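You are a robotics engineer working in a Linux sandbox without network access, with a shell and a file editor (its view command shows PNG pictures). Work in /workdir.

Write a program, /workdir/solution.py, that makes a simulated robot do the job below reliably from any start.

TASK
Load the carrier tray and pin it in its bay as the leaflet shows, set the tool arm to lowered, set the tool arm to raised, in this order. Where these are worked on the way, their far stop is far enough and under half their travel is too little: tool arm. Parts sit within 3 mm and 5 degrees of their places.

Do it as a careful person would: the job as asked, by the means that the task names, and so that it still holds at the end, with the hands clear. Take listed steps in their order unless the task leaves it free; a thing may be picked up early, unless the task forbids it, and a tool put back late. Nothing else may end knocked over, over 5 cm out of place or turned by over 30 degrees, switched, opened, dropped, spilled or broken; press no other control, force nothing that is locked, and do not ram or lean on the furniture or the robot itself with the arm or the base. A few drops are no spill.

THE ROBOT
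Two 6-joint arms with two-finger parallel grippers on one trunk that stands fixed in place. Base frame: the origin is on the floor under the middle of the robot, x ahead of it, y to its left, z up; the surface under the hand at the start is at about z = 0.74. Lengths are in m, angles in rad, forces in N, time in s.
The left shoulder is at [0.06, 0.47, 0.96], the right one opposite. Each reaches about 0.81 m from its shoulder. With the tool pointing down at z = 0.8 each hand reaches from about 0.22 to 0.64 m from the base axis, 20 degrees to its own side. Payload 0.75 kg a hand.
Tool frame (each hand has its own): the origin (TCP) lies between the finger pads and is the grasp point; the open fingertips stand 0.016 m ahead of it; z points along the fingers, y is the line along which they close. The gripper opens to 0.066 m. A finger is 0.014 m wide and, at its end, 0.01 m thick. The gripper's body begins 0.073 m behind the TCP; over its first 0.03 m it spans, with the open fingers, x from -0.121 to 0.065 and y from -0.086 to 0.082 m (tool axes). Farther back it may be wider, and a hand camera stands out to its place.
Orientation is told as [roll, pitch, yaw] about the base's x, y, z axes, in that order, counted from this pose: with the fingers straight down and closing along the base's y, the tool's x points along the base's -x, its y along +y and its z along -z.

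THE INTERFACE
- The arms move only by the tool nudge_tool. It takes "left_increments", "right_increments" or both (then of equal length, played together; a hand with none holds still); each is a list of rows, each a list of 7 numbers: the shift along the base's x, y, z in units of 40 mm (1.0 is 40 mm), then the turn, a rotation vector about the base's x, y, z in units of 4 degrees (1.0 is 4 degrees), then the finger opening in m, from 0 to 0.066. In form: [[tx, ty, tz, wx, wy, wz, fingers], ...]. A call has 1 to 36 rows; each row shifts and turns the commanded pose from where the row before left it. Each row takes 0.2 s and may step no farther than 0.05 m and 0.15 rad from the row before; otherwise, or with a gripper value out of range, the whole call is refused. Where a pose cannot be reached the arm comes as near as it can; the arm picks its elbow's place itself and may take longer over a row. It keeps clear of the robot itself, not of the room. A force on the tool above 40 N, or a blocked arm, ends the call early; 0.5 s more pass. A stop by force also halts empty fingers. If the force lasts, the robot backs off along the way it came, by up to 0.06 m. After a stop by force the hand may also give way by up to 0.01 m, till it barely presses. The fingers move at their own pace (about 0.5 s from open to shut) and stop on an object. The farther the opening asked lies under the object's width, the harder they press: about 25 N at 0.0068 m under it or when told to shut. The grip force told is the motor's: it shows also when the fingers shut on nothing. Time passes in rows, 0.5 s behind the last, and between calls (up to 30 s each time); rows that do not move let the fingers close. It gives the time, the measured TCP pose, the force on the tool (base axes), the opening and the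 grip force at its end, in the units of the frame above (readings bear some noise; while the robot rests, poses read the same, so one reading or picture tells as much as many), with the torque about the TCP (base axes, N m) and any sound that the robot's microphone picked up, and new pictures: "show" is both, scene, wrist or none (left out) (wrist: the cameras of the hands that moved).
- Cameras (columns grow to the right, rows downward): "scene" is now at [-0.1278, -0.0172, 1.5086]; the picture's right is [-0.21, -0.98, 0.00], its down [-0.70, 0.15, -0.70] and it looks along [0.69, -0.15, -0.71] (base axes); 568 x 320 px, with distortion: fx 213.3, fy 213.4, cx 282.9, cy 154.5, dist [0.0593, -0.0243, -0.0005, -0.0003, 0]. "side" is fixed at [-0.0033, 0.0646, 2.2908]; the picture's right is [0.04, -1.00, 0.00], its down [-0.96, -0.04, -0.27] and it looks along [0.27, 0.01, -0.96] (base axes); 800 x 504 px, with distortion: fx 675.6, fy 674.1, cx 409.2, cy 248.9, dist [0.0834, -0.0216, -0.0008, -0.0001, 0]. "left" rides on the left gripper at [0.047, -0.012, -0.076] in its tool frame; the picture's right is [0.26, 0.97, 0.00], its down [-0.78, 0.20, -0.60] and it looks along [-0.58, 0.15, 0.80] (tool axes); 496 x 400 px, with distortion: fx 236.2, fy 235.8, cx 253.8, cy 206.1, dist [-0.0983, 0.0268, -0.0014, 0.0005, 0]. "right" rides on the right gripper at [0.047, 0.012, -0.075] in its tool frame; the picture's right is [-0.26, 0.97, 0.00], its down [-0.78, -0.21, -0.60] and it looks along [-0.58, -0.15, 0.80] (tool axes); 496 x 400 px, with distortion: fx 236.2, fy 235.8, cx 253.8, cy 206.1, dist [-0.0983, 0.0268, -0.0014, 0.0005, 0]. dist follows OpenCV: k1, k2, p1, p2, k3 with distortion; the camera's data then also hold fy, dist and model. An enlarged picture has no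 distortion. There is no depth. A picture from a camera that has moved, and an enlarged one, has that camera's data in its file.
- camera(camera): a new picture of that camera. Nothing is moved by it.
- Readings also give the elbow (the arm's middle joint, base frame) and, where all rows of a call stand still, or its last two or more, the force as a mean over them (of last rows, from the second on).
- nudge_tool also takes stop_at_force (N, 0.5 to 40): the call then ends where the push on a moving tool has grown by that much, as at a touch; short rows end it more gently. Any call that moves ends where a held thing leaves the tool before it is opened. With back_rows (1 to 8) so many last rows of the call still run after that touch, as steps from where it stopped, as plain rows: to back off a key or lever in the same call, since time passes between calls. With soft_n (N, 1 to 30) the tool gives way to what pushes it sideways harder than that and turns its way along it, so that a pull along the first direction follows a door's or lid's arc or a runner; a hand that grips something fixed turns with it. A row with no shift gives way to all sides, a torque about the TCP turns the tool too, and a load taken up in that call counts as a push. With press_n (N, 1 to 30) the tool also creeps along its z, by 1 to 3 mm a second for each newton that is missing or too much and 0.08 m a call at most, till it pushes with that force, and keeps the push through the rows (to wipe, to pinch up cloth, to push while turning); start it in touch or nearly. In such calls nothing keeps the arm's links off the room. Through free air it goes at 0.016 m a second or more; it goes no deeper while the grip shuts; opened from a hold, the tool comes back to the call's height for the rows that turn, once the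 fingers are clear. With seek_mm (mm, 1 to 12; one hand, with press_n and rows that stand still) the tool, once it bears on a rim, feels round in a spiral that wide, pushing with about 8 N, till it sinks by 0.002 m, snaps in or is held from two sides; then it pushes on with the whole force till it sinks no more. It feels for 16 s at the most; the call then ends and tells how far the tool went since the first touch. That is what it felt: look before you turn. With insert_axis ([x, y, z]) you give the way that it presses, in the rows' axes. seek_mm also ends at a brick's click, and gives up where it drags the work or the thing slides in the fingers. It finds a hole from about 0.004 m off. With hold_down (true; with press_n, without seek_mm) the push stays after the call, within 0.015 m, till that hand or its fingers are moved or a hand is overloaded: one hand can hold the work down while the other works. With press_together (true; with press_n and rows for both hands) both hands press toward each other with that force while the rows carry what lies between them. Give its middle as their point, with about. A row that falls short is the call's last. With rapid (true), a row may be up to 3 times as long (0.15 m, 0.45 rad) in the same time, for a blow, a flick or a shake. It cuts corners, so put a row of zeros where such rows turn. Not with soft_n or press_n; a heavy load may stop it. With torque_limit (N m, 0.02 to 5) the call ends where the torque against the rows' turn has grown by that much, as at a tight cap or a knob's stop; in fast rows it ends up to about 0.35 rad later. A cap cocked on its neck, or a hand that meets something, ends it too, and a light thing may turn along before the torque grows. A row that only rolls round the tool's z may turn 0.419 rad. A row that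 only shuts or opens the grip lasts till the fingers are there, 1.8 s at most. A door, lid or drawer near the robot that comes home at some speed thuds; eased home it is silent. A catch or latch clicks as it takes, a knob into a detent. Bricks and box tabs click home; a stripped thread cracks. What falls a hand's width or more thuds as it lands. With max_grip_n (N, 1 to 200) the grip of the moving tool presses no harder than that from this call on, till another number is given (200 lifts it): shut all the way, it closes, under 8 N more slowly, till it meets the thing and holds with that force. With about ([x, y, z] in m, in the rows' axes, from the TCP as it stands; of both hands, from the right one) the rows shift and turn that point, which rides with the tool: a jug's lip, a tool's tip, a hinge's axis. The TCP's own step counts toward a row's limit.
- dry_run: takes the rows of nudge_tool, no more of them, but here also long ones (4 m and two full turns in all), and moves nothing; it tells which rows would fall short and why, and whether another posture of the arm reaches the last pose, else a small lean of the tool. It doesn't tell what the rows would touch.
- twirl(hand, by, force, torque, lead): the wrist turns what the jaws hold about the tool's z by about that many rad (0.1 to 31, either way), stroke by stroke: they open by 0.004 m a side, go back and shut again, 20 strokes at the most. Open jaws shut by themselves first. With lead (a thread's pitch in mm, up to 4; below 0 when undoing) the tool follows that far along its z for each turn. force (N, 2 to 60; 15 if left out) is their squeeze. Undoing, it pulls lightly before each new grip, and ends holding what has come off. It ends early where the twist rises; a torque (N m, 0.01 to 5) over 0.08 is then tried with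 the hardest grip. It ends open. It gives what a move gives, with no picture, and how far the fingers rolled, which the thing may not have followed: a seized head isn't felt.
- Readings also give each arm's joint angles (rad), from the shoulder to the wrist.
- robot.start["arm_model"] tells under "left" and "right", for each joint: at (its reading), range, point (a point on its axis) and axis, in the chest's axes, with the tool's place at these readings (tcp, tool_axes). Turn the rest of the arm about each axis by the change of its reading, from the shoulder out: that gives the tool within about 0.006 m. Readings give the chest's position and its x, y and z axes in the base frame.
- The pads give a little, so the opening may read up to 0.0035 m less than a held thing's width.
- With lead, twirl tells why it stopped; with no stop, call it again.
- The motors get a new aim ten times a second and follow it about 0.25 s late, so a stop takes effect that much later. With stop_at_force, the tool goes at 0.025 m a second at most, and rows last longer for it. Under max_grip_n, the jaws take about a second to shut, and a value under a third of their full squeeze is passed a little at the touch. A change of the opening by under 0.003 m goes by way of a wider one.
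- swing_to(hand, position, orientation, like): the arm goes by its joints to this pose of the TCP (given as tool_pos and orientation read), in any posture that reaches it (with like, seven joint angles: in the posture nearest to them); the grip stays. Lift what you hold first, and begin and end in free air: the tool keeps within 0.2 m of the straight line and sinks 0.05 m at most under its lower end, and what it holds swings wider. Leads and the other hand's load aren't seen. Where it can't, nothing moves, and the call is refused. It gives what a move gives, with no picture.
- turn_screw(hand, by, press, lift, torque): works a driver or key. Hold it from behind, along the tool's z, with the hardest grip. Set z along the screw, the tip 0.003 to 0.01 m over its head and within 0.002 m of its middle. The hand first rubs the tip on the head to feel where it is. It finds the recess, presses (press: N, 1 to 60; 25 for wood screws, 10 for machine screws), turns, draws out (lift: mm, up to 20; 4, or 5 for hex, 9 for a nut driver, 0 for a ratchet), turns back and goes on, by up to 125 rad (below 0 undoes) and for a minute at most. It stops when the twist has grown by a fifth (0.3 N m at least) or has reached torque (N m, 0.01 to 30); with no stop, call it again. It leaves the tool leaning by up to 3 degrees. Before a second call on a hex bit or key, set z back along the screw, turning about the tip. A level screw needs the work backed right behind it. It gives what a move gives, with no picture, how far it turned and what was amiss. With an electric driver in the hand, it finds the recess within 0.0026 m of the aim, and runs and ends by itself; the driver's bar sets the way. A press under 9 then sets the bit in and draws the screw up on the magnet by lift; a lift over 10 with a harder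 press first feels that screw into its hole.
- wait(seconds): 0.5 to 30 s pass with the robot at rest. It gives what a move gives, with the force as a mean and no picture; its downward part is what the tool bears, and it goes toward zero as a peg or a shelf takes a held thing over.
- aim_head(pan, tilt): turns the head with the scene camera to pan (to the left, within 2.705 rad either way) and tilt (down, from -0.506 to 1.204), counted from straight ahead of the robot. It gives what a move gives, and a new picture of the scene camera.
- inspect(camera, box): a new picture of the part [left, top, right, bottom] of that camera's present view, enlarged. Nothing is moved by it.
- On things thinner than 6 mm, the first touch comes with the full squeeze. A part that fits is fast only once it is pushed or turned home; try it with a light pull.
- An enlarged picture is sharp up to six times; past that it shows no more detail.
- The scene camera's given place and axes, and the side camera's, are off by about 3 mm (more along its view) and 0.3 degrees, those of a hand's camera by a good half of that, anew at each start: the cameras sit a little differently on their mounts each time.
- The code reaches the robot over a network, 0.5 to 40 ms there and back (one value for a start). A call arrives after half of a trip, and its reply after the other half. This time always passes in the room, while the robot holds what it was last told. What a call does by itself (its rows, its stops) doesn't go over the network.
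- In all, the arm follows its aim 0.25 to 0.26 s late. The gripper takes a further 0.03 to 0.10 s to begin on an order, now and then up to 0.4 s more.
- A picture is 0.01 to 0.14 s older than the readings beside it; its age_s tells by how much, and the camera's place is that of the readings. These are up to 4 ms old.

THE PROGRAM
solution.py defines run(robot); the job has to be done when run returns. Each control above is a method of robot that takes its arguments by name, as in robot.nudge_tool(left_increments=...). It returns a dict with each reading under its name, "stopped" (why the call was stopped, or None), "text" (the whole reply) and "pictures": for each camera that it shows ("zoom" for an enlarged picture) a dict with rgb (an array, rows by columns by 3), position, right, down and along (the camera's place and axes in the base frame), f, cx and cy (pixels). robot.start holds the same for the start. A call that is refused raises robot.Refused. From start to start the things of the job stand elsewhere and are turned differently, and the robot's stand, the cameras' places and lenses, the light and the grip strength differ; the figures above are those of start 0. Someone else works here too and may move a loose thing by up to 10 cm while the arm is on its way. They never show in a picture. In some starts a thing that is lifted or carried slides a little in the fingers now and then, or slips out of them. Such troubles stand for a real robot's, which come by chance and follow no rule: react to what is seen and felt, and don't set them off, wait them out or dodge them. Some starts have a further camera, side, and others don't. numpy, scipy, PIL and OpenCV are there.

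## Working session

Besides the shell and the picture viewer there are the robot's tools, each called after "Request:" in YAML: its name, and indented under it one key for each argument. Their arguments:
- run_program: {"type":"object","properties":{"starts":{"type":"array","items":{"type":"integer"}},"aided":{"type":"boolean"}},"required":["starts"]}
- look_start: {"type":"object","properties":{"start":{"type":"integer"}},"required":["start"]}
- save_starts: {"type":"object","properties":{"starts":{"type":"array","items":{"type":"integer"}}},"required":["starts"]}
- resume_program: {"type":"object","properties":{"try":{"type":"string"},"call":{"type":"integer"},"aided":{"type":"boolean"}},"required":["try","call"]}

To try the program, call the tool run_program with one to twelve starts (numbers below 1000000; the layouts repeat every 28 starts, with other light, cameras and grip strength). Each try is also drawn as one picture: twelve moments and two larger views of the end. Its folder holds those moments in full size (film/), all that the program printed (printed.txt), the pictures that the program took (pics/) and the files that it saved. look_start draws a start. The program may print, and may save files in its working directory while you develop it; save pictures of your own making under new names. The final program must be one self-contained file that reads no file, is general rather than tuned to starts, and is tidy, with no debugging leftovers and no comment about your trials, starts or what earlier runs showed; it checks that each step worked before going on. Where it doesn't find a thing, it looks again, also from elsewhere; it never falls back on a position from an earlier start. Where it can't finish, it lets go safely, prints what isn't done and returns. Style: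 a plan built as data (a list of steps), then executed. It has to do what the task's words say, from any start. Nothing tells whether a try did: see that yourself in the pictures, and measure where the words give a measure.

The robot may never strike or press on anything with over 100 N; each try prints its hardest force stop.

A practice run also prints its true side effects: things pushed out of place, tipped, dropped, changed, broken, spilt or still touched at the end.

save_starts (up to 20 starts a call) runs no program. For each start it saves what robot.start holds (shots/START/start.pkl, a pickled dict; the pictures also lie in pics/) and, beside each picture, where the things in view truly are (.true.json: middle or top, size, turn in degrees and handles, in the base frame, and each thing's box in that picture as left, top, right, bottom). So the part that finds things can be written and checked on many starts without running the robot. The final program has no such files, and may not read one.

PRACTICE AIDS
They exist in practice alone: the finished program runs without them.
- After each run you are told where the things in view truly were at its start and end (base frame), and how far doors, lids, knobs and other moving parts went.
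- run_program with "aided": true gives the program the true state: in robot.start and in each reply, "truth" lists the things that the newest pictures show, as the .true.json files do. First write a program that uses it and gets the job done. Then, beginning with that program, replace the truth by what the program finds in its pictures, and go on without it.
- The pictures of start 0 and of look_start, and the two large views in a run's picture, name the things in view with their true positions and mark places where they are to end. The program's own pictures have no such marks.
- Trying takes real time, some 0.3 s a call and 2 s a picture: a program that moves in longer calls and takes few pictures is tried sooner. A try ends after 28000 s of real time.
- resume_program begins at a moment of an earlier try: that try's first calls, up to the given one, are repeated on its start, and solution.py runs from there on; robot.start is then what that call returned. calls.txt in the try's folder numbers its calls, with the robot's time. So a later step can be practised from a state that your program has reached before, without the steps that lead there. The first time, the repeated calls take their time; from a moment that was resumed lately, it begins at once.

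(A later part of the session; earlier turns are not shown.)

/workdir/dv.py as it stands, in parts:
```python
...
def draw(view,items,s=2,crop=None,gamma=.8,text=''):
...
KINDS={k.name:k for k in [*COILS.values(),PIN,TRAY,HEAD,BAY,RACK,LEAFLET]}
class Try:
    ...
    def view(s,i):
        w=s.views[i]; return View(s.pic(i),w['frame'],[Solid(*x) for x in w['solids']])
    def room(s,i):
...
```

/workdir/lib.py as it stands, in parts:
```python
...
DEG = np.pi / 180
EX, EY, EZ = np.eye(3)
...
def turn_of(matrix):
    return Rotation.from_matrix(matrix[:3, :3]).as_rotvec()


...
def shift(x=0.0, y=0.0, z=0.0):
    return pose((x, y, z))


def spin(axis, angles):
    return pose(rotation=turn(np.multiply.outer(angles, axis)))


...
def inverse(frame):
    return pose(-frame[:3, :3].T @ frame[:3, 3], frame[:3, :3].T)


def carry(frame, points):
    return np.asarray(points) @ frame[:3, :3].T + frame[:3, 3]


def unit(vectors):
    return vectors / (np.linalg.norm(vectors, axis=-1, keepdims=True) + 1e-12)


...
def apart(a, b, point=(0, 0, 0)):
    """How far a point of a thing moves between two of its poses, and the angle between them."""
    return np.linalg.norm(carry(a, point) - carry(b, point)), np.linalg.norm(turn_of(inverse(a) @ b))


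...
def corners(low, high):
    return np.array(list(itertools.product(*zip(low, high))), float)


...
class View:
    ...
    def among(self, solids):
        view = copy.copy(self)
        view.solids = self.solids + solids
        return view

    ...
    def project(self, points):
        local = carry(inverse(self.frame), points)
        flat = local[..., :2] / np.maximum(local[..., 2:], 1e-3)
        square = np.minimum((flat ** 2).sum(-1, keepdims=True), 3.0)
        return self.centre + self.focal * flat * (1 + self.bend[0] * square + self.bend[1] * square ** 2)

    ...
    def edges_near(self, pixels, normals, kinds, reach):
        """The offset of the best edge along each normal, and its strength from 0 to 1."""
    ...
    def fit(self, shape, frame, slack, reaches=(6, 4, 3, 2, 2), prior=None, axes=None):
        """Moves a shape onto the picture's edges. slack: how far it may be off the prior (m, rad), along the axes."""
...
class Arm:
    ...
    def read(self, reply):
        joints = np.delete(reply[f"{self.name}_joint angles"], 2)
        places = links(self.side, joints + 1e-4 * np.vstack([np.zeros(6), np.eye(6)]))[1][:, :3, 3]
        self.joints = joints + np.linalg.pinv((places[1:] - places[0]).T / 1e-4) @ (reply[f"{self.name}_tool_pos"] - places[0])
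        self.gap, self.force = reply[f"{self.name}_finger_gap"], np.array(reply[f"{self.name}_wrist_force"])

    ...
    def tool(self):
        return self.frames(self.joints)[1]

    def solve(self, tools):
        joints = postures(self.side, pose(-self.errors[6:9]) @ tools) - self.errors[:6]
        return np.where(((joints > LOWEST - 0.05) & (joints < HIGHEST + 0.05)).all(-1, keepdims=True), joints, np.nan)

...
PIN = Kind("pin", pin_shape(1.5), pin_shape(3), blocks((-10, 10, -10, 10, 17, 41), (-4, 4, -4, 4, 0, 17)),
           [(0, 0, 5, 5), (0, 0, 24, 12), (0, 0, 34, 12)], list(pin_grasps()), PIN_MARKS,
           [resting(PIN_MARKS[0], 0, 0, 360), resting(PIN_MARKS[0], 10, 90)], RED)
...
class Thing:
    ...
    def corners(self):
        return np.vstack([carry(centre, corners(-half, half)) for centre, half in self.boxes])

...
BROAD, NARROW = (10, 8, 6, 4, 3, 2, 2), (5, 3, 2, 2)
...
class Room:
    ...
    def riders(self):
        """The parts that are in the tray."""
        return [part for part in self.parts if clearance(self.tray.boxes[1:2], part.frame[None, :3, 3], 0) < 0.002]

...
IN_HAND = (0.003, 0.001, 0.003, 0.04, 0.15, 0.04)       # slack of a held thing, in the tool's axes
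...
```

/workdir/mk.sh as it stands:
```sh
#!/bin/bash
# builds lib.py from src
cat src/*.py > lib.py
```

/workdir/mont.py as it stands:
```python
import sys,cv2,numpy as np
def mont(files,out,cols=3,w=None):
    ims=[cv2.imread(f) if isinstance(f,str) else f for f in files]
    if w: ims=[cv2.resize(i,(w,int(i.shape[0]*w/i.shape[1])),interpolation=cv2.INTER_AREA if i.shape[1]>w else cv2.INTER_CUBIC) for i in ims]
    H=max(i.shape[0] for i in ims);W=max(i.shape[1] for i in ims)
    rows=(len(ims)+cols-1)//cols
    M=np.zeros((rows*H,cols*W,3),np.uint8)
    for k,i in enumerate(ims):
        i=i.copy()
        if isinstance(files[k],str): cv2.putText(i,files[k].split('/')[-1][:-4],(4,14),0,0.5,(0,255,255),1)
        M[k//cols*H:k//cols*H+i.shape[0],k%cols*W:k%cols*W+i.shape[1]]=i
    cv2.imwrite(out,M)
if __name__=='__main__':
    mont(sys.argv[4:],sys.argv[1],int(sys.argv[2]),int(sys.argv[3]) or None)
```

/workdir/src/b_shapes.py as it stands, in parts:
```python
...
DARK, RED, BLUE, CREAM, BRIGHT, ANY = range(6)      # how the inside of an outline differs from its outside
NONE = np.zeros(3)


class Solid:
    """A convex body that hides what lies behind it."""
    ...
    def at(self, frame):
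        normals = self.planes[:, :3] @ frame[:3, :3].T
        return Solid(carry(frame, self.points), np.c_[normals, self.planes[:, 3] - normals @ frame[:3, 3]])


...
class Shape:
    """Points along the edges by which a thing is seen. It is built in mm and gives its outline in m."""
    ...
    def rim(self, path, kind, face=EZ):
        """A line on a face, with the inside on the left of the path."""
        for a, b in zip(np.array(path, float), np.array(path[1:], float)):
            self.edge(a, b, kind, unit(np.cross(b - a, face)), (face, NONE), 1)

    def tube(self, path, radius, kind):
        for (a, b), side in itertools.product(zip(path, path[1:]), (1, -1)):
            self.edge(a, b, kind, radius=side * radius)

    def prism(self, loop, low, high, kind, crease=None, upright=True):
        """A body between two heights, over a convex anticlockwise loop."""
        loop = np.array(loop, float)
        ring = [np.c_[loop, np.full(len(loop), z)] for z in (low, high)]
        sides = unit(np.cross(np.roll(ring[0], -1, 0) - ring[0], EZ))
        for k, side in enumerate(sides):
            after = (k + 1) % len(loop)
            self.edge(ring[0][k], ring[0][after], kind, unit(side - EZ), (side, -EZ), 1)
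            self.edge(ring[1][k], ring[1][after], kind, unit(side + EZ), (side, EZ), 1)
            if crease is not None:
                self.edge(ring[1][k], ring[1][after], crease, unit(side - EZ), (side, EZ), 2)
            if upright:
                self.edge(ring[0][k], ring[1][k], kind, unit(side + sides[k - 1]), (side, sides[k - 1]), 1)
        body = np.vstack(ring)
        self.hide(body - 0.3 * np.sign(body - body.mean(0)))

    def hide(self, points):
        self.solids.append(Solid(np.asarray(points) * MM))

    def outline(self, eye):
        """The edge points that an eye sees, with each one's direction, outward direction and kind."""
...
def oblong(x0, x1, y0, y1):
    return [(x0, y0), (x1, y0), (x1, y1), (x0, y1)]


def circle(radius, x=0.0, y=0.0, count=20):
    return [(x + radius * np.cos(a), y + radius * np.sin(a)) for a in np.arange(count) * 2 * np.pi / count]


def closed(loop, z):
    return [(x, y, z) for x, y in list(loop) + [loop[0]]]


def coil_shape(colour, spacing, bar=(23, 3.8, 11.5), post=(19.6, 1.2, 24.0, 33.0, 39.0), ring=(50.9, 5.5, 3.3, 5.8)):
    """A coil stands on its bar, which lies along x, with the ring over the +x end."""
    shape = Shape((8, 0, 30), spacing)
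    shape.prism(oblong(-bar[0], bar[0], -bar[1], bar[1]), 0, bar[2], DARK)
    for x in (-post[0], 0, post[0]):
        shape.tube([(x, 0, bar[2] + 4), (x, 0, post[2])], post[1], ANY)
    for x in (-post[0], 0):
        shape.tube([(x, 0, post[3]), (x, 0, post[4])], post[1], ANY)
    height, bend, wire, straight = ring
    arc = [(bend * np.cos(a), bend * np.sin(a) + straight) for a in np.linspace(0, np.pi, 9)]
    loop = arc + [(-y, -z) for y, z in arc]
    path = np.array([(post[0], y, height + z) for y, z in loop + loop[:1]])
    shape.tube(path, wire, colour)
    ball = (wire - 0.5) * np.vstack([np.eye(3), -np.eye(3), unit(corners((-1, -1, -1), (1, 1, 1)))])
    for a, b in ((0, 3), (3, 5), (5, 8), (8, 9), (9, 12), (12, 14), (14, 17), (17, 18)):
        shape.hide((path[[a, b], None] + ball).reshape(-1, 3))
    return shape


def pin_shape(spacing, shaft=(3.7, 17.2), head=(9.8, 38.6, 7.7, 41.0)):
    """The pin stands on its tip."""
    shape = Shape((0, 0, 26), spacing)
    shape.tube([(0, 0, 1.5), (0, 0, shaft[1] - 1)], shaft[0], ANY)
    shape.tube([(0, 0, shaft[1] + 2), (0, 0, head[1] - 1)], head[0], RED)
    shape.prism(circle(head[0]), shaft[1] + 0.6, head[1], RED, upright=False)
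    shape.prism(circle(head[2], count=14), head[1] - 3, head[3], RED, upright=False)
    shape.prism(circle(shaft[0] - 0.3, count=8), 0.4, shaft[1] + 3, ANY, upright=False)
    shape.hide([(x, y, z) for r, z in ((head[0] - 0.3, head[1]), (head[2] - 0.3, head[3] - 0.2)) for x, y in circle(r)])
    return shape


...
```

```bash
cd /workdir; cat > t27.py <<'E'
from dv import *
T=Try('014_start0'); ims=[]
for d,i in (('014_start0',63),('014_start0',72),('014_start0',83),('014_start15',None)):
    T=Try(d)
    if i is None: i=[k for k in sorted(T.views) if T.views[k]['eye']!='scene' and 'zoom' in T.log[k][2]['pictures']][0]
    v=T.view(i); R=T.room(i); a=[a for a in R.arms if a.name==T.views[i]['eye']][0]
    th=a.load or min(R.parts,key=lambda p:np.linalg.norm(p.mark-a.tool[:3,3]))
    v.solids=[]
    m=v.fit(th.kind.shape,th.frame,[.01]*3+[.2]*3,BROAD+BROAD); print(i,v.size,v.focal,m.score)
    im=draw(v,[(th.kind.shape,m.frame)],3,crop=40,gamma=.6); ims.append(cv2.resize(im,None,fx=700/im.shape[0],fy=700/im.shape[0]))
W=max(i.shape[1] for i in ims); ims=[cv2.copyMakeBorder(i,0,700-i.shape[0],0,W-i.shape[1],0) for i in ims]
cv2.imwrite('pics/m.png',np.vstack([np.hstack(ims[:2]),np.hstack(ims[2:])]))
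E
rm -f pics/m.png; python3 t27.py
```

```text
63 [496 394] [690.7 690.7] 0.6515759209685532
72 [496 394] [532.4 532.4] 0.6512236959502767
83 [496 394] [641.9 641.9] 0.578428349003984
61 [496 394] [227.5 227.5] 0.7192191363148434
```

View /workdir/pics/m.png

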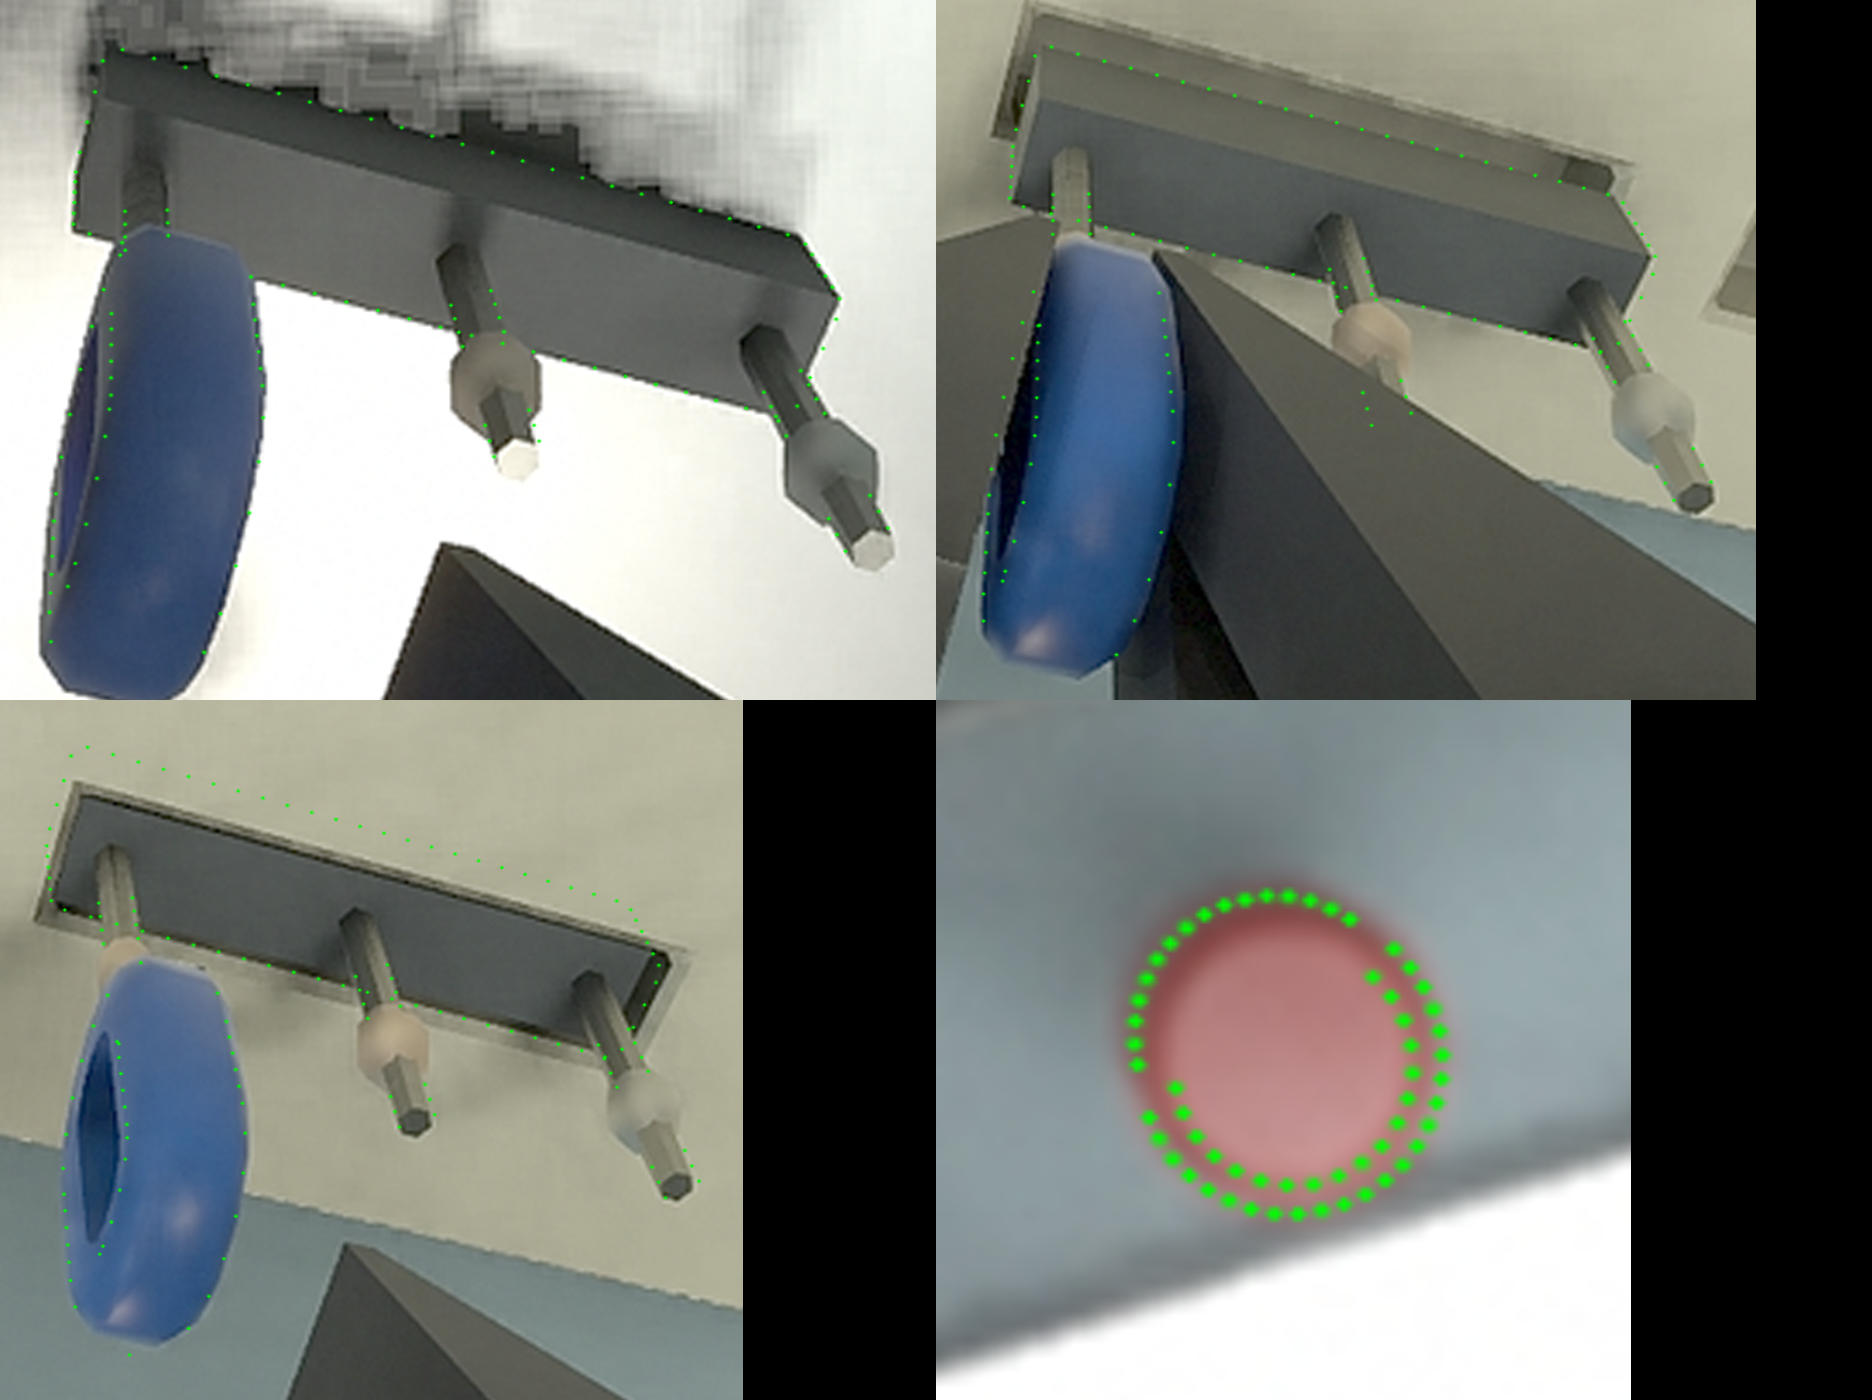

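```bash
cd /workdir; cat > t28.py <<'E'
from dv import *
ims=[]; seen=[]
for d in ('014_start0','014_start1','014_start4','014_start15'):
  T=Try(d)
  for i in sorted(T.views):
    if T.views[i]['eye']=='scene' or 'zoom' not in T.log[i][2]['pictures']: continue
    v=T.view(i)
    if v.focal[0]<450: continue
    R=T.room(i); a=[a for a in R.arms if a.name==T.views[i]['eye']][0]
    th=a.load or min(R.parts,key=lambda p:np.linalg.norm(p.mark-a.tool[:3,3]))
    e=unit(carry(inverse(th.frame),v.frame[:3,3])-[0,0,.03])
    if any(np.linalg.norm(e-o)<.15 and l==bool(a.load) for o,l in seen): continue
    seen.append((e,bool(a.load))); ims.append(cv2.resize(draw(v,[],1,gamma=.6,text=f'{d} {i} {e}'),(496,394)))
print(len(ims)); ims=ims[:12]
while len(ims)%4: ims.append(ims[0]*0)
cv2.imwrite('pics/m.png',np.vstack([np.hstack(ims[k:k+4]) for k in range(0,len(ims),4)]))
E
rm -f pics/m.png; python3 t28.py
```

```text
16
```

View /workdir/pics/m.png

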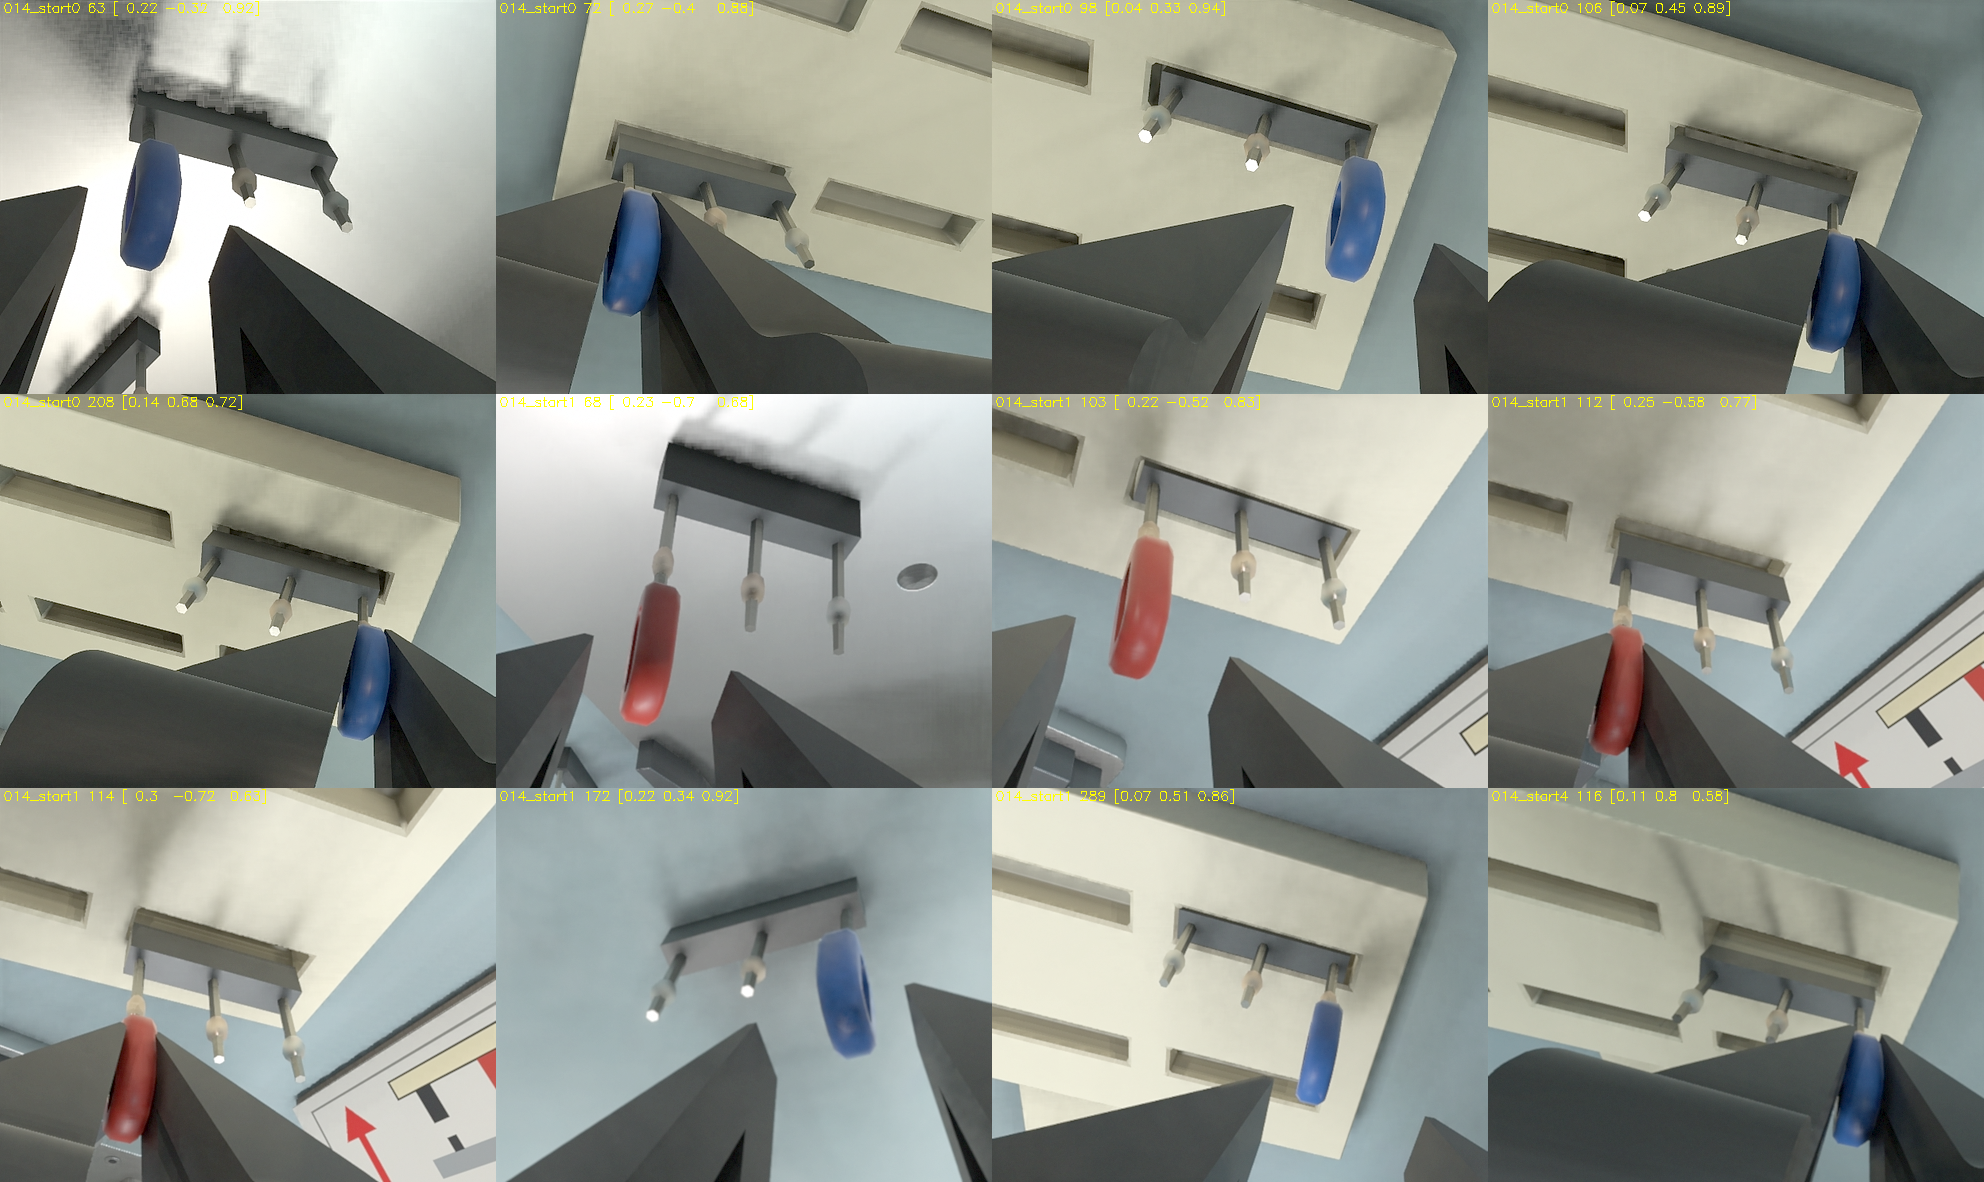

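```bash
cd /workdir; python3 - <<'E'
import re
s=open('src/b_shapes.py').read()
a=s.index('def coil_shape'); b=s.index('def pin_shape')
new='''def coil_shape(colour, spacing, bar=(23, 3.9, 10.0), post=(19.6, 1.1, 39.0), bead=(28.5, 2.3), ring=(50.9, 5.5, 3.3, 5.8)):
    """A coil stands on its bar, which lies along x, with the ring over the +x end."""
    shape, fine = Shape((8, 0, 30), spacing), spacing < 3
    shape.prism(oblong(-bar[0], bar[0], -bar[1], bar[1]), 0, bar[2], DARK, ANY if fine else None)
    for x in (-post[0], 0, post[0]):
        shape.tube([(x, 0, bar[2] + 4), (x, 0, 24)], post[1], ANY)
    for x in (-post[0], 0):
        shape.tube([(x, 0, 33), (x, 0, post[2])], post[1], ANY)
        if fine:
            shape.ball((x, 0, bead[0]), bead[1], ANY)
            shape.rim(closed(circle(post[1], x, count=6), post[2]), ANY)
    height, bend, wire, straight = ring
    arc = [(bend * np.cos(a), bend * np.sin(a) + straight) for a in np.linspace(0, np.pi, 9)]
    loop = arc + [(-y, -z) for y, z in arc]
    path = np.array([(post[0], y, height + z) for y, z in loop + loop[:1]])
    shape.tube(path, wire, colour)
    for a, b in ((0, 3), (3, 5), (5, 8), (8, 9), (9, 12), (12, 14), (14, 17), (17, 18)):
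        shape.hide((path[[a, b], None] + (wire - 0.5) * DIRECTIONS).reshape(-1, 3))
    return shape


'''
s=s[:a]+new+s[b:]
s=s.replace('''NONE = np.zeros(3)
''','''NONE = np.zeros(3)
DIRECTIONS = np.vstack([np.eye(3), -np.eye(3), unit(corners((-1, -1, -1), (1, 1, 1)))])
''')
s=s.replace('''    def prism(self''','''    def ball(self, centre, radius, kind):
        for way in DIRECTIONS[[2, 6, 8, 10, 12]]:
            self.tube([centre - 0.1 * way, centre + 0.1 * way], radius, kind)

    def prism(self''')
open('src/b_shapes.py','w').write(s)
E
./mk.sh; cat > bun.py <<'E'
from dv import *
def bundle(items,make,p0,free,iters=6,slack=[.01]*3+[.2]*3,verbose=True,reach=2):
    """items: [view, frame, key]; make(key,p)"""
    p=np.array(p0,float)
    for it in range(iters):
        keys={k for _,_,k in items}; S={k:make(k,p) for k in keys}; D={k:[make(k,p+1e-3*np.eye(len(p))[j]) for j in free] for k in keys}
        H=np.eye(len(free))*.3; g=np.zeros(len(free)); sc=[]
        for item in items:
            v,F,k=item; m=v.fit(S[k],F,slack,(4,3,2,2) if it else BROAD); item[1]=F=m.frame; sc.append(m.score)
            if m.score<.45: continue
            pts,px,n,kinds=v.outline(S[k],F); off,st=v.edges_near(px,n,kinds,reach+(2 if it<2 else 0))
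            cols=[]
            for d in D[k]:
                q=v.outline(d,F)[1]; cols.append(((q-px)*n).sum(1)/1e-3 if len(q)==len(px) else np.zeros(len(px)))
            pull=np.stack([((v.project(pts+a*1e-5)-px)*n).sum(1)/1e-5 for a in np.eye(3)],1); A=np.c_[pull,np.cross(pts-pts.mean(0),pull)]; B=np.array(cols).T
            w=st/(1+(off/(1.5 if it<3 else .8))**2)**2; Haa=np.linalg.inv((A.T*w)@A+np.diag(1/np.array(slack)**2)); Hab=(A.T*w)@B
            H+=(B.T*w)@B-Hab.T@Haa@Hab; g+=(B.T*w)@off-Hab.T@Haa@((A.T*w)@off)
        p[free]+=np.linalg.solve(H,g)*1.3
        if verbose: print(it,'score',np.mean(sc).round(3),p,flush=True)
    print('sigma',np.sqrt(np.diag(np.linalg.inv(H))))
    return p
E
cat > t29.py <<'E'
from bun import *
items=[]; seen=[]; meta=[]
for d in ('014_start0','014_start1','014_start4','014_start15'):
  T=Try(d)
  for i in sorted(T.views):
    if T.views[i]['eye']=='scene' or 'zoom' not in T.log[i][2]['pictures']: continue
    v=T.view(i)
    if v.focal[0]<450: continue
    R=T.room(i); a=[a for a in R.arms if a.name==T.views[i]['eye']][0]
    th=a.load or min(R.parts,key=lambda p:np.linalg.norm(p.mark-a.tool[:3,3]))
    if th.kind is PIN: continue
    e=unit(carry(inverse(th.frame),v.frame[:3,3])-[0,0,.03]); key=(d,bool(a.load))
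    if sum(np.linalg.norm(e-o)<.08 and l==key for o,l in seen)>1: continue
    seen.append((e,key))
    if not a.load and th in R.riders():
        v=v.among([Solid(corners((-.3,-.3,-.01),(.3,.3,.002))).at(th.frame@shift(z=.006))])
    items.append([v,th.frame,th.kind.colour]); meta.append((d,i,bool(a.load)))
print(len(items))
make=lambda c,p: coil_shape(c,2,p[0:3],p[3:6],p[6:8],p[8:12])
p=bundle(items,make,[23,3.9,10,19.6,1.1,39,28.5,2.3,50.9,5.5,3.3,5.8],list(range(1,12)),8)
pickle.dump((p,meta,[i[1] for i in items]),open('coilfit.pkl','wb'))
ims=[]
for v,F,c in items[::max(1,len(items)//8)][:8]:
    im=draw(v,[(make(c,p),F)],3,crop=30,gamma=.6); im=cv2.resize(im,None,fx=480/max(im.shape),fy=480/max(im.shape),interpolation=cv2.INTER_AREA); ims.append(cv2.copyMakeBorder(im,0,480-im.shape[0],0,480-im.shape[1],0))
cv2.imwrite('pics/m.png',np.vstack([np.hstack(ims[:4]),np.hstack(ims[4:])]))
E
rm -f pics/m.png; timeout 500 python3 t29.py
```

```text
61
0 score 0.575 [23.    3.97 10.48 19.6   1.17 39.87 29.17  2.41 51.56  5.69  3.26  5.39]
1 score 0.617 [23.    3.97 10.96 19.6   1.2  40.5  29.78  2.49 52.26  5.77  3.25  5.28]
2 score 0.638 [23.    3.97 11.3  19.6   1.21 40.78 30.14  2.53 52.71  5.88  3.24  5.19]
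3 score 0.651 [23.    3.96 11.56 19.6   1.21 41.03 30.4   2.55 53.02  5.93  3.23  5.17]
4 score 0.655 [23.    3.96 11.65 19.6   1.21 41.14 30.48  2.56 53.18  6.    3.23  5.17]
5 score 0.655 [23.    3.96 11.68 19.61  1.21 41.19 30.49  2.56 53.29  6.07  3.22  5.14]
6 score 0.659 [23.    3.97 11.71 19.61  1.21 41.25 30.51  2.56 53.4   6.11  3.22  5.11]
7 score 0.661 [23.    3.97 11.72 19.61  1.21 41.29 30.5   2.56 53.48  6.14  3.22  5.14]
sigma [0.01 0.07 0.02 0.01 0.16 0.14 0.01 0.24 0.07 0.01 0.15]
```

View /workdir/pics/m.png

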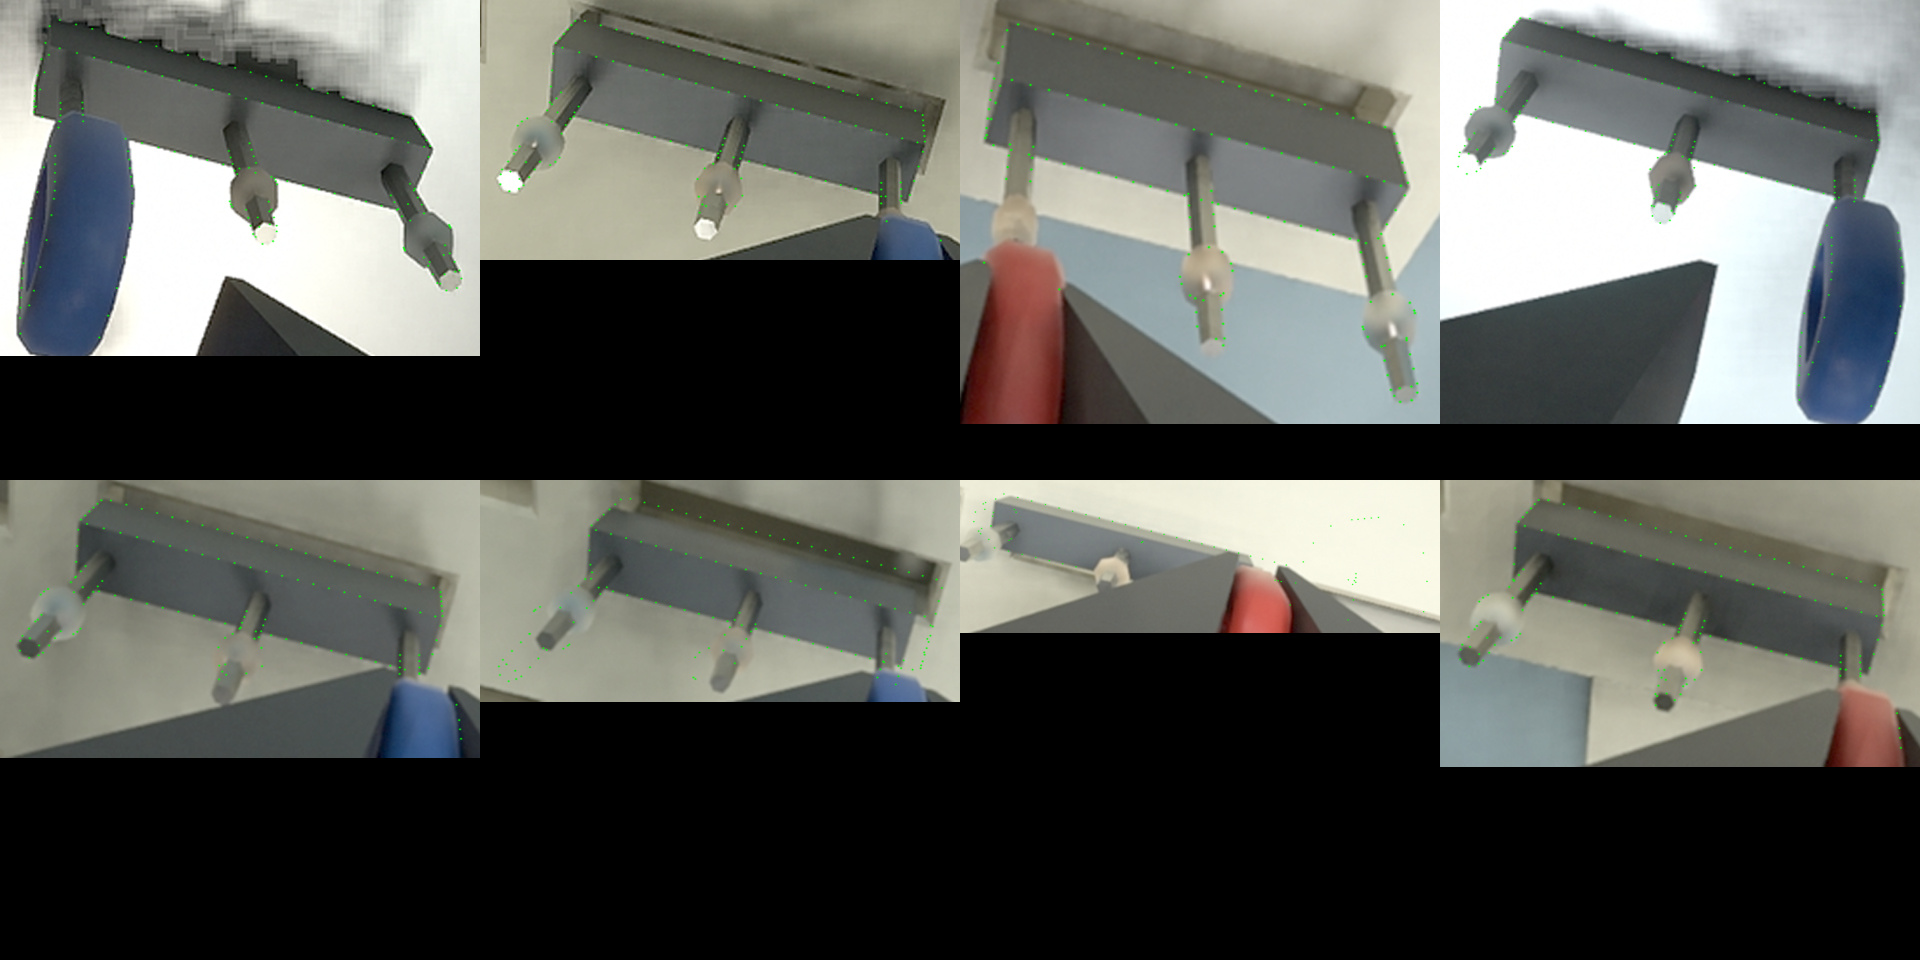

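```bash
cd /workdir; sed -i 's/bar=(23, 3.9, 10.0), post=(19.6, 1.1, 39.0), bead=(28.5, 2.3), ring=(50.9, 5.5, 3.3, 5.8)/bar=(23, 3.95, 11.7), post=(19.6, 1.2, 41.1), bead=(30.4, 2.55), ring=(52.7, 5.7, 3.25, 5.5)/; s/shape.tube(\[(x, 0, bar\[2\] + 4), (x, 0, 24)\]/shape.tube([(x, 0, bar[2] + 3), (x, 0, 26)]/; s/shape.tube(\[(x, 0, 33), (x, 0, post\[2\])\]/shape.tube([(x, 0, 35), (x, 0, post[2])]/' src/b_shapes.py; ./mk.sh
cat > t30.py <<'E'
from dv import *
import sys,time
SL=[np.eye(4)]+[shift(x,0,z)@spin(EY,a*DEG) for x in (0,.002,-.002) for z in (0,.003) for a in (0,5,-5)]
for d in sys.argv[1:]:
  T=Try(d); prev=None; n=0
  for i in sorted(T.views):
    w=T.views[i]
    if w['eye']=='scene': continue
    a=[a for a in w['arms'] if a['load']]
    if not a: prev=None; continue
    a=a[0]; v=T.view(i); K=KINDS[a['load']]; tool=a['tool']
    if prev is None: prev=a['hold']; n+=1; print('grip',d,n)
    if n>5: break
    t0=time.time(); ms=[v.fit(K.shape,tool@s@prev,IN_HAND,BROAD,axes=tool[:3,:3]) for s in SL]; m=max(ms,key=lambda m:m.score); H=inverse(tool)@m.frame
    print(i,round(v.focal[0]),'first %.2f best %.2f n%d'%(ms[0].score,m.score,sum(apart(x.frame,m.frame)[0]<.0005 for x in ms)),'foot',H[:3,3]*1e3,'rot',turn_of(inverse(prev)@H)/DEG,'first off %.1f'%(apart(ms[0].frame,m.frame)[0]*1e3),'sd',np.sqrt(np.diag(m.doubt))[:3]*1e3)
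E
export OMP_NUM_THREADS=1; (timeout 500 python3 t30.py 014_start1 > o1.txt &); timeout 500 python3 t30.py 014_start4 | head -40; head -32 o1.txt
```

```text
grip 014_start4 1
68 236 first 0.66 best 0.66 n5 foot [ -0.79 -22.01  61.71] rot [-2.12  0.83 -0.88] first off 0.1 sd [0.17 0.24 0.63]
71 500 first 0.49 best 0.49 n5 foot [ -0.22 -22.06  61.06] rot [-0.08  3.92 -1.9 ] first off 0.0 sd [0.18 0.19 0.46]
73 477 first 0.47 best 0.48 n2 foot [ -0.2  -21.98  61.58] rot [ 0.51  3.36 -1.83] first off 8.9 sd [0.16 0.19 0.4 ]
75 477 first 0.49 best 0.66 n1 foot [  0.06 -21.76  59.75] rot [-1.07  0.57 -0.58] first off 3.0 sd [0.07 0.11 0.29]
77 474 first 0.49 best 0.49 n6 foot [  2.43 -21.51  57.51] rot [ 6.48  0.92 -0.66] first off 0.2 sd [0.21 0.21 0.46]
grip 014_start4 2
102 236 first 0.65 best 0.67 n8 foot [ -0.09 -21.15  60.04] rot [-0.76 -0.29  0.06] first off 0.1 sd [0.14 0.25 0.57]
105 482 first 0.50 best 0.50 n4 foot [  2.5  -21.25  57.18] rot [ 7.88  1.14 -0.34] first off 0.0 sd [0.21 0.2  0.45]
107 483 first 0.53 best 0.53 n8 foot [  0.72 -20.83  59.65] rot [ 3.18  1.95 -0.72] first off 0.0 sd [0.19 0.19 0.45]
109 471 first 0.55 best 0.57 n1 foot [ -1.25 -20.63  62.42] rot [-2.11  1.37 -0.84] first off 2.0 sd [0.19 0.2  0.41]
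111 488 first 0.40 best 0.43 n1 foot [  3.98 -21.45  58.51] rot [16.13 -0.78  0.23] first off 5.8 sd [0.23 0.28 0.56]
116 478 first 0.53 best 0.74 n1 foot [ -0.86 -22.21  62.22] rot [ 0.01  0.61 -0.3 ] first off 0.8 sd [0.15 0.21 0.21]
118 496 first 0.48 best 0.69 n1 foot [ -0.81 -21.96  61.81] rot [-0.1   0.64 -0.26] first off 2.0 sd [0.1  0.13 0.28]
132 236 first 0.85 best 0.85 n14 foot [ -1.35 -22.16  62.92] rot [-0.4   0.24 -0.31] first off 0.0 sd [0.27 0.14 0.51]
grip 014_start4 3
147 236 first 0.70 best 0.70 n12 foot [ -0.25 -21.98  60.58] rot [-1.11  1.14 -0.83] first off 0.0 sd [0.15 0.22 0.54]
160 236 first 0.68 best 0.68 n12 foot [ -0.33 -21.91  60.73] rot [-1.1   0.59 -0.75] first off 0.0 sd [0.14 0.29 0.6 ]
grip 014_start4 4
175 236 first 0.63 best 0.63 n3 foot [  0.18 -21.98  61.45] rot [-0.47  0.55 -0.  ] first off 0.4 sd [0.18 0.29 0.58]
178 512 first 0.49 best 0.50 n5 foot [  0.36 -18.89  61.06] rot [-0.03 -0.65  0.07] first off 0.2 sd [0.1  0.19 0.4 ]
180 491 first 0.44 best 0.48 n3 foot [  0.32 -18.86  61.  ] rot [-0.13 -0.56  0.14] first off 3.0 sd [0.13 0.2  0.43]
182 482 first 0.44 best 0.46 n1 foot [  4.83 -20.74  54.48] rot [10.16  5.1  -1.86] first off 5.3 sd [0.19 0.26 0.52]
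184 481 first 0.40 best 0.41 n3 foot [  1.22 -20.98  58.72] rot [ 0.02  3.73 -1.48] first off 0.2 sd [0.15 0.2  0.44]
grip 014_start4 5
209 236 first 0.74 best 0.75 n6 foot [  1.08 -21.76  64.83] rot [ 1.31 -0.18 -0.3 ] first off 0.3 sd [0.13 0.25 0.53]
212 504 first 0.47 best 0.70 n1 foot [  1.46 -21.76  63.73] rot [ 1.18 -0.16 -0.11] first off 0.8 sd [0.06 0.13 0.26]
214 496 first 0.62 best 0.62 n3 foot [  1.54 -21.55  63.27] rot [ 0.78  0.25 -0.15] first off 0.1 sd [0.06 0.14 0.3 ]
216 494 first 0.71 best 0.72 n7 foot [  1.28 -21.67  64.01] rot [ 1.41 -0.2  -0.1 ] first off 0.1 sd [0.07 0.19 0.2 ]
218 499 first 0.62 best 0.63 n4 foot [  1.31 -21.73  63.71] rot [ 0.9   0.05 -0.11] first off 0.1 sd [0.09 0.15 0.27]
grip 014_start4 6
grip 014_start1 1
74 236 first 0.82 best 0.82 n15 foot [26.05 20.95 54.4 ] rot [2.85 0.54 0.92] first off 0.2 sd [0.25 0.35 0.36]
77 447 first 0.72 best 0.72 n7 foot [26.41 20.89 53.2 ] rot [ 1.61 -0.04  0.49] first off 0.0 sd [0.13 0.18 0.19]
79 434 first 0.79 best 0.80 n8 foot [26.5  20.79 53.23] rot [1.6  0.01 0.5 ] first off 0.0 sd [0.14 0.18 0.19]
81 432 first 0.78 best 0.79 n9 foot [26.3  20.83 53.47] rot [ 1.81 -0.02  0.66] first off 0.0 sd [0.14 0.19 0.2 ]
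83 437 first 0.79 best 0.80 n8 foot [26.5  20.8  53.23] rot [ 1.55 -0.04  0.52] first off 0.0 sd [0.14 0.18 0.18]
grip 014_start1 2
109 236 first 0.80 best 0.81 n13 foot [12.69 21.13 61.32] rot [2.45 1.22 1.1 ] first off 0.0 sd [0.24 0.29 0.44]
112 493 first 0.73 best 0.73 n5 foot [13.43 20.83 59.69] rot [0.82 0.03 0.42] first off 0.0 sd [0.12 0.15 0.22]
114 488 first 0.78 best 0.78 n7 foot [13.4  20.9  59.58] rot [0.74 0.11 0.38] first off 0.0 sd [0.14 0.17 0.19]
116 497 first 0.80 best 0.80 n7 foot [13.16 20.89 59.79] rot [1.11 0.12 0.49] first off 0.1 sd [0.13 0.16 0.24]
118 488 first 0.82 best 0.82 n10 foot [13.23 20.94 59.74] rot [0.98 0.14 0.48] first off 0.0 sd [0.12 0.15 0.24]
grip 014_start1 3
143 236 first 0.78 best 0.79 n13 foot [14.75 20.93 59.9 ] rot [1.26 0.78 0.8 ] first off 0.1 sd [0.24 0.3  0.48]
146 486 first 0.71 best 0.73 n1 foot [16.11 20.53 57.01] rot [-2.22 -0.5   0.24] first off 1.5 sd [0.13 0.18 0.33]
148 484 first 0.75 best 0.76 n4 foot [15.32 20.81 58.35] rot [-0.21  0.07  0.48] first off 0.0 sd [0.13 0.17 0.2 ]
150 486 first 0.74 best 0.74 n3 foot [15.32 20.78 58.4 ] rot [-0.26 -0.05  0.54] first off 0.0 sd [0.13 0.17 0.2 ]
152 515 first 0.80 best 0.80 n4 foot [15.25 20.93 58.42] rot [-0.07  0.14  0.59] first off 0.0 sd [0.13 0.15 0.21]
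156 493 first 0.81 best 0.81 n6 foot [15.38 20.82 58.44] rot [-0.15  0.12  0.59] first off 0.1 sd [0.12 0.16 0.2 ]
158 496 first 0.77 best 0.77 n3 foot [15.46 20.92 58.33] rot [-0.33  0.06  0.49] first off 0.0 sd [0.11 0.16 0.2 ]
160 498 first 0.79 best 0.80 n3 foot [15.41 20.85 58.28] rot [-0.36  0.02  0.56] first off 0.0 sd [0.12 0.14 0.2 ]
162 485 first 0.81 best 0.81 n4 foot [15.43 20.86 58.5 ] rot [-0.18  0.11  0.6 ] first off 0.0 sd [0.12 0.15 0.23]
grip 014_start1 4
178 236 first 0.81 best 0.82 n13 foot [ -2.02 -20.71  64.43] rot [-3.13  1.22 -0.52] first off 0.2 sd [0.39 0.17 0.62]
grip 014_start1 5
198 236 first 0.73 best 0.75 n13 foot [ -1.81 -18.49  60.9 ] rot [-0.94 -0.1   0.63] first off 0.1 sd [0.15 0.32 0.56]
201 505 first 0.75 best 0.76 n8 foot [ -1.08 -18.12  59.67] rot [-0.62  0.31  0.62] first off 0.0 sd [0.07 0.15 0.26]
203 493 first 0.76 best 0.77 n6 foot [ -1.01 -18.3   59.5 ] rot [-0.58  0.36  0.47] first off 0.0 sd [0.07 0.16 0.26]
grip 014_start1 6
```

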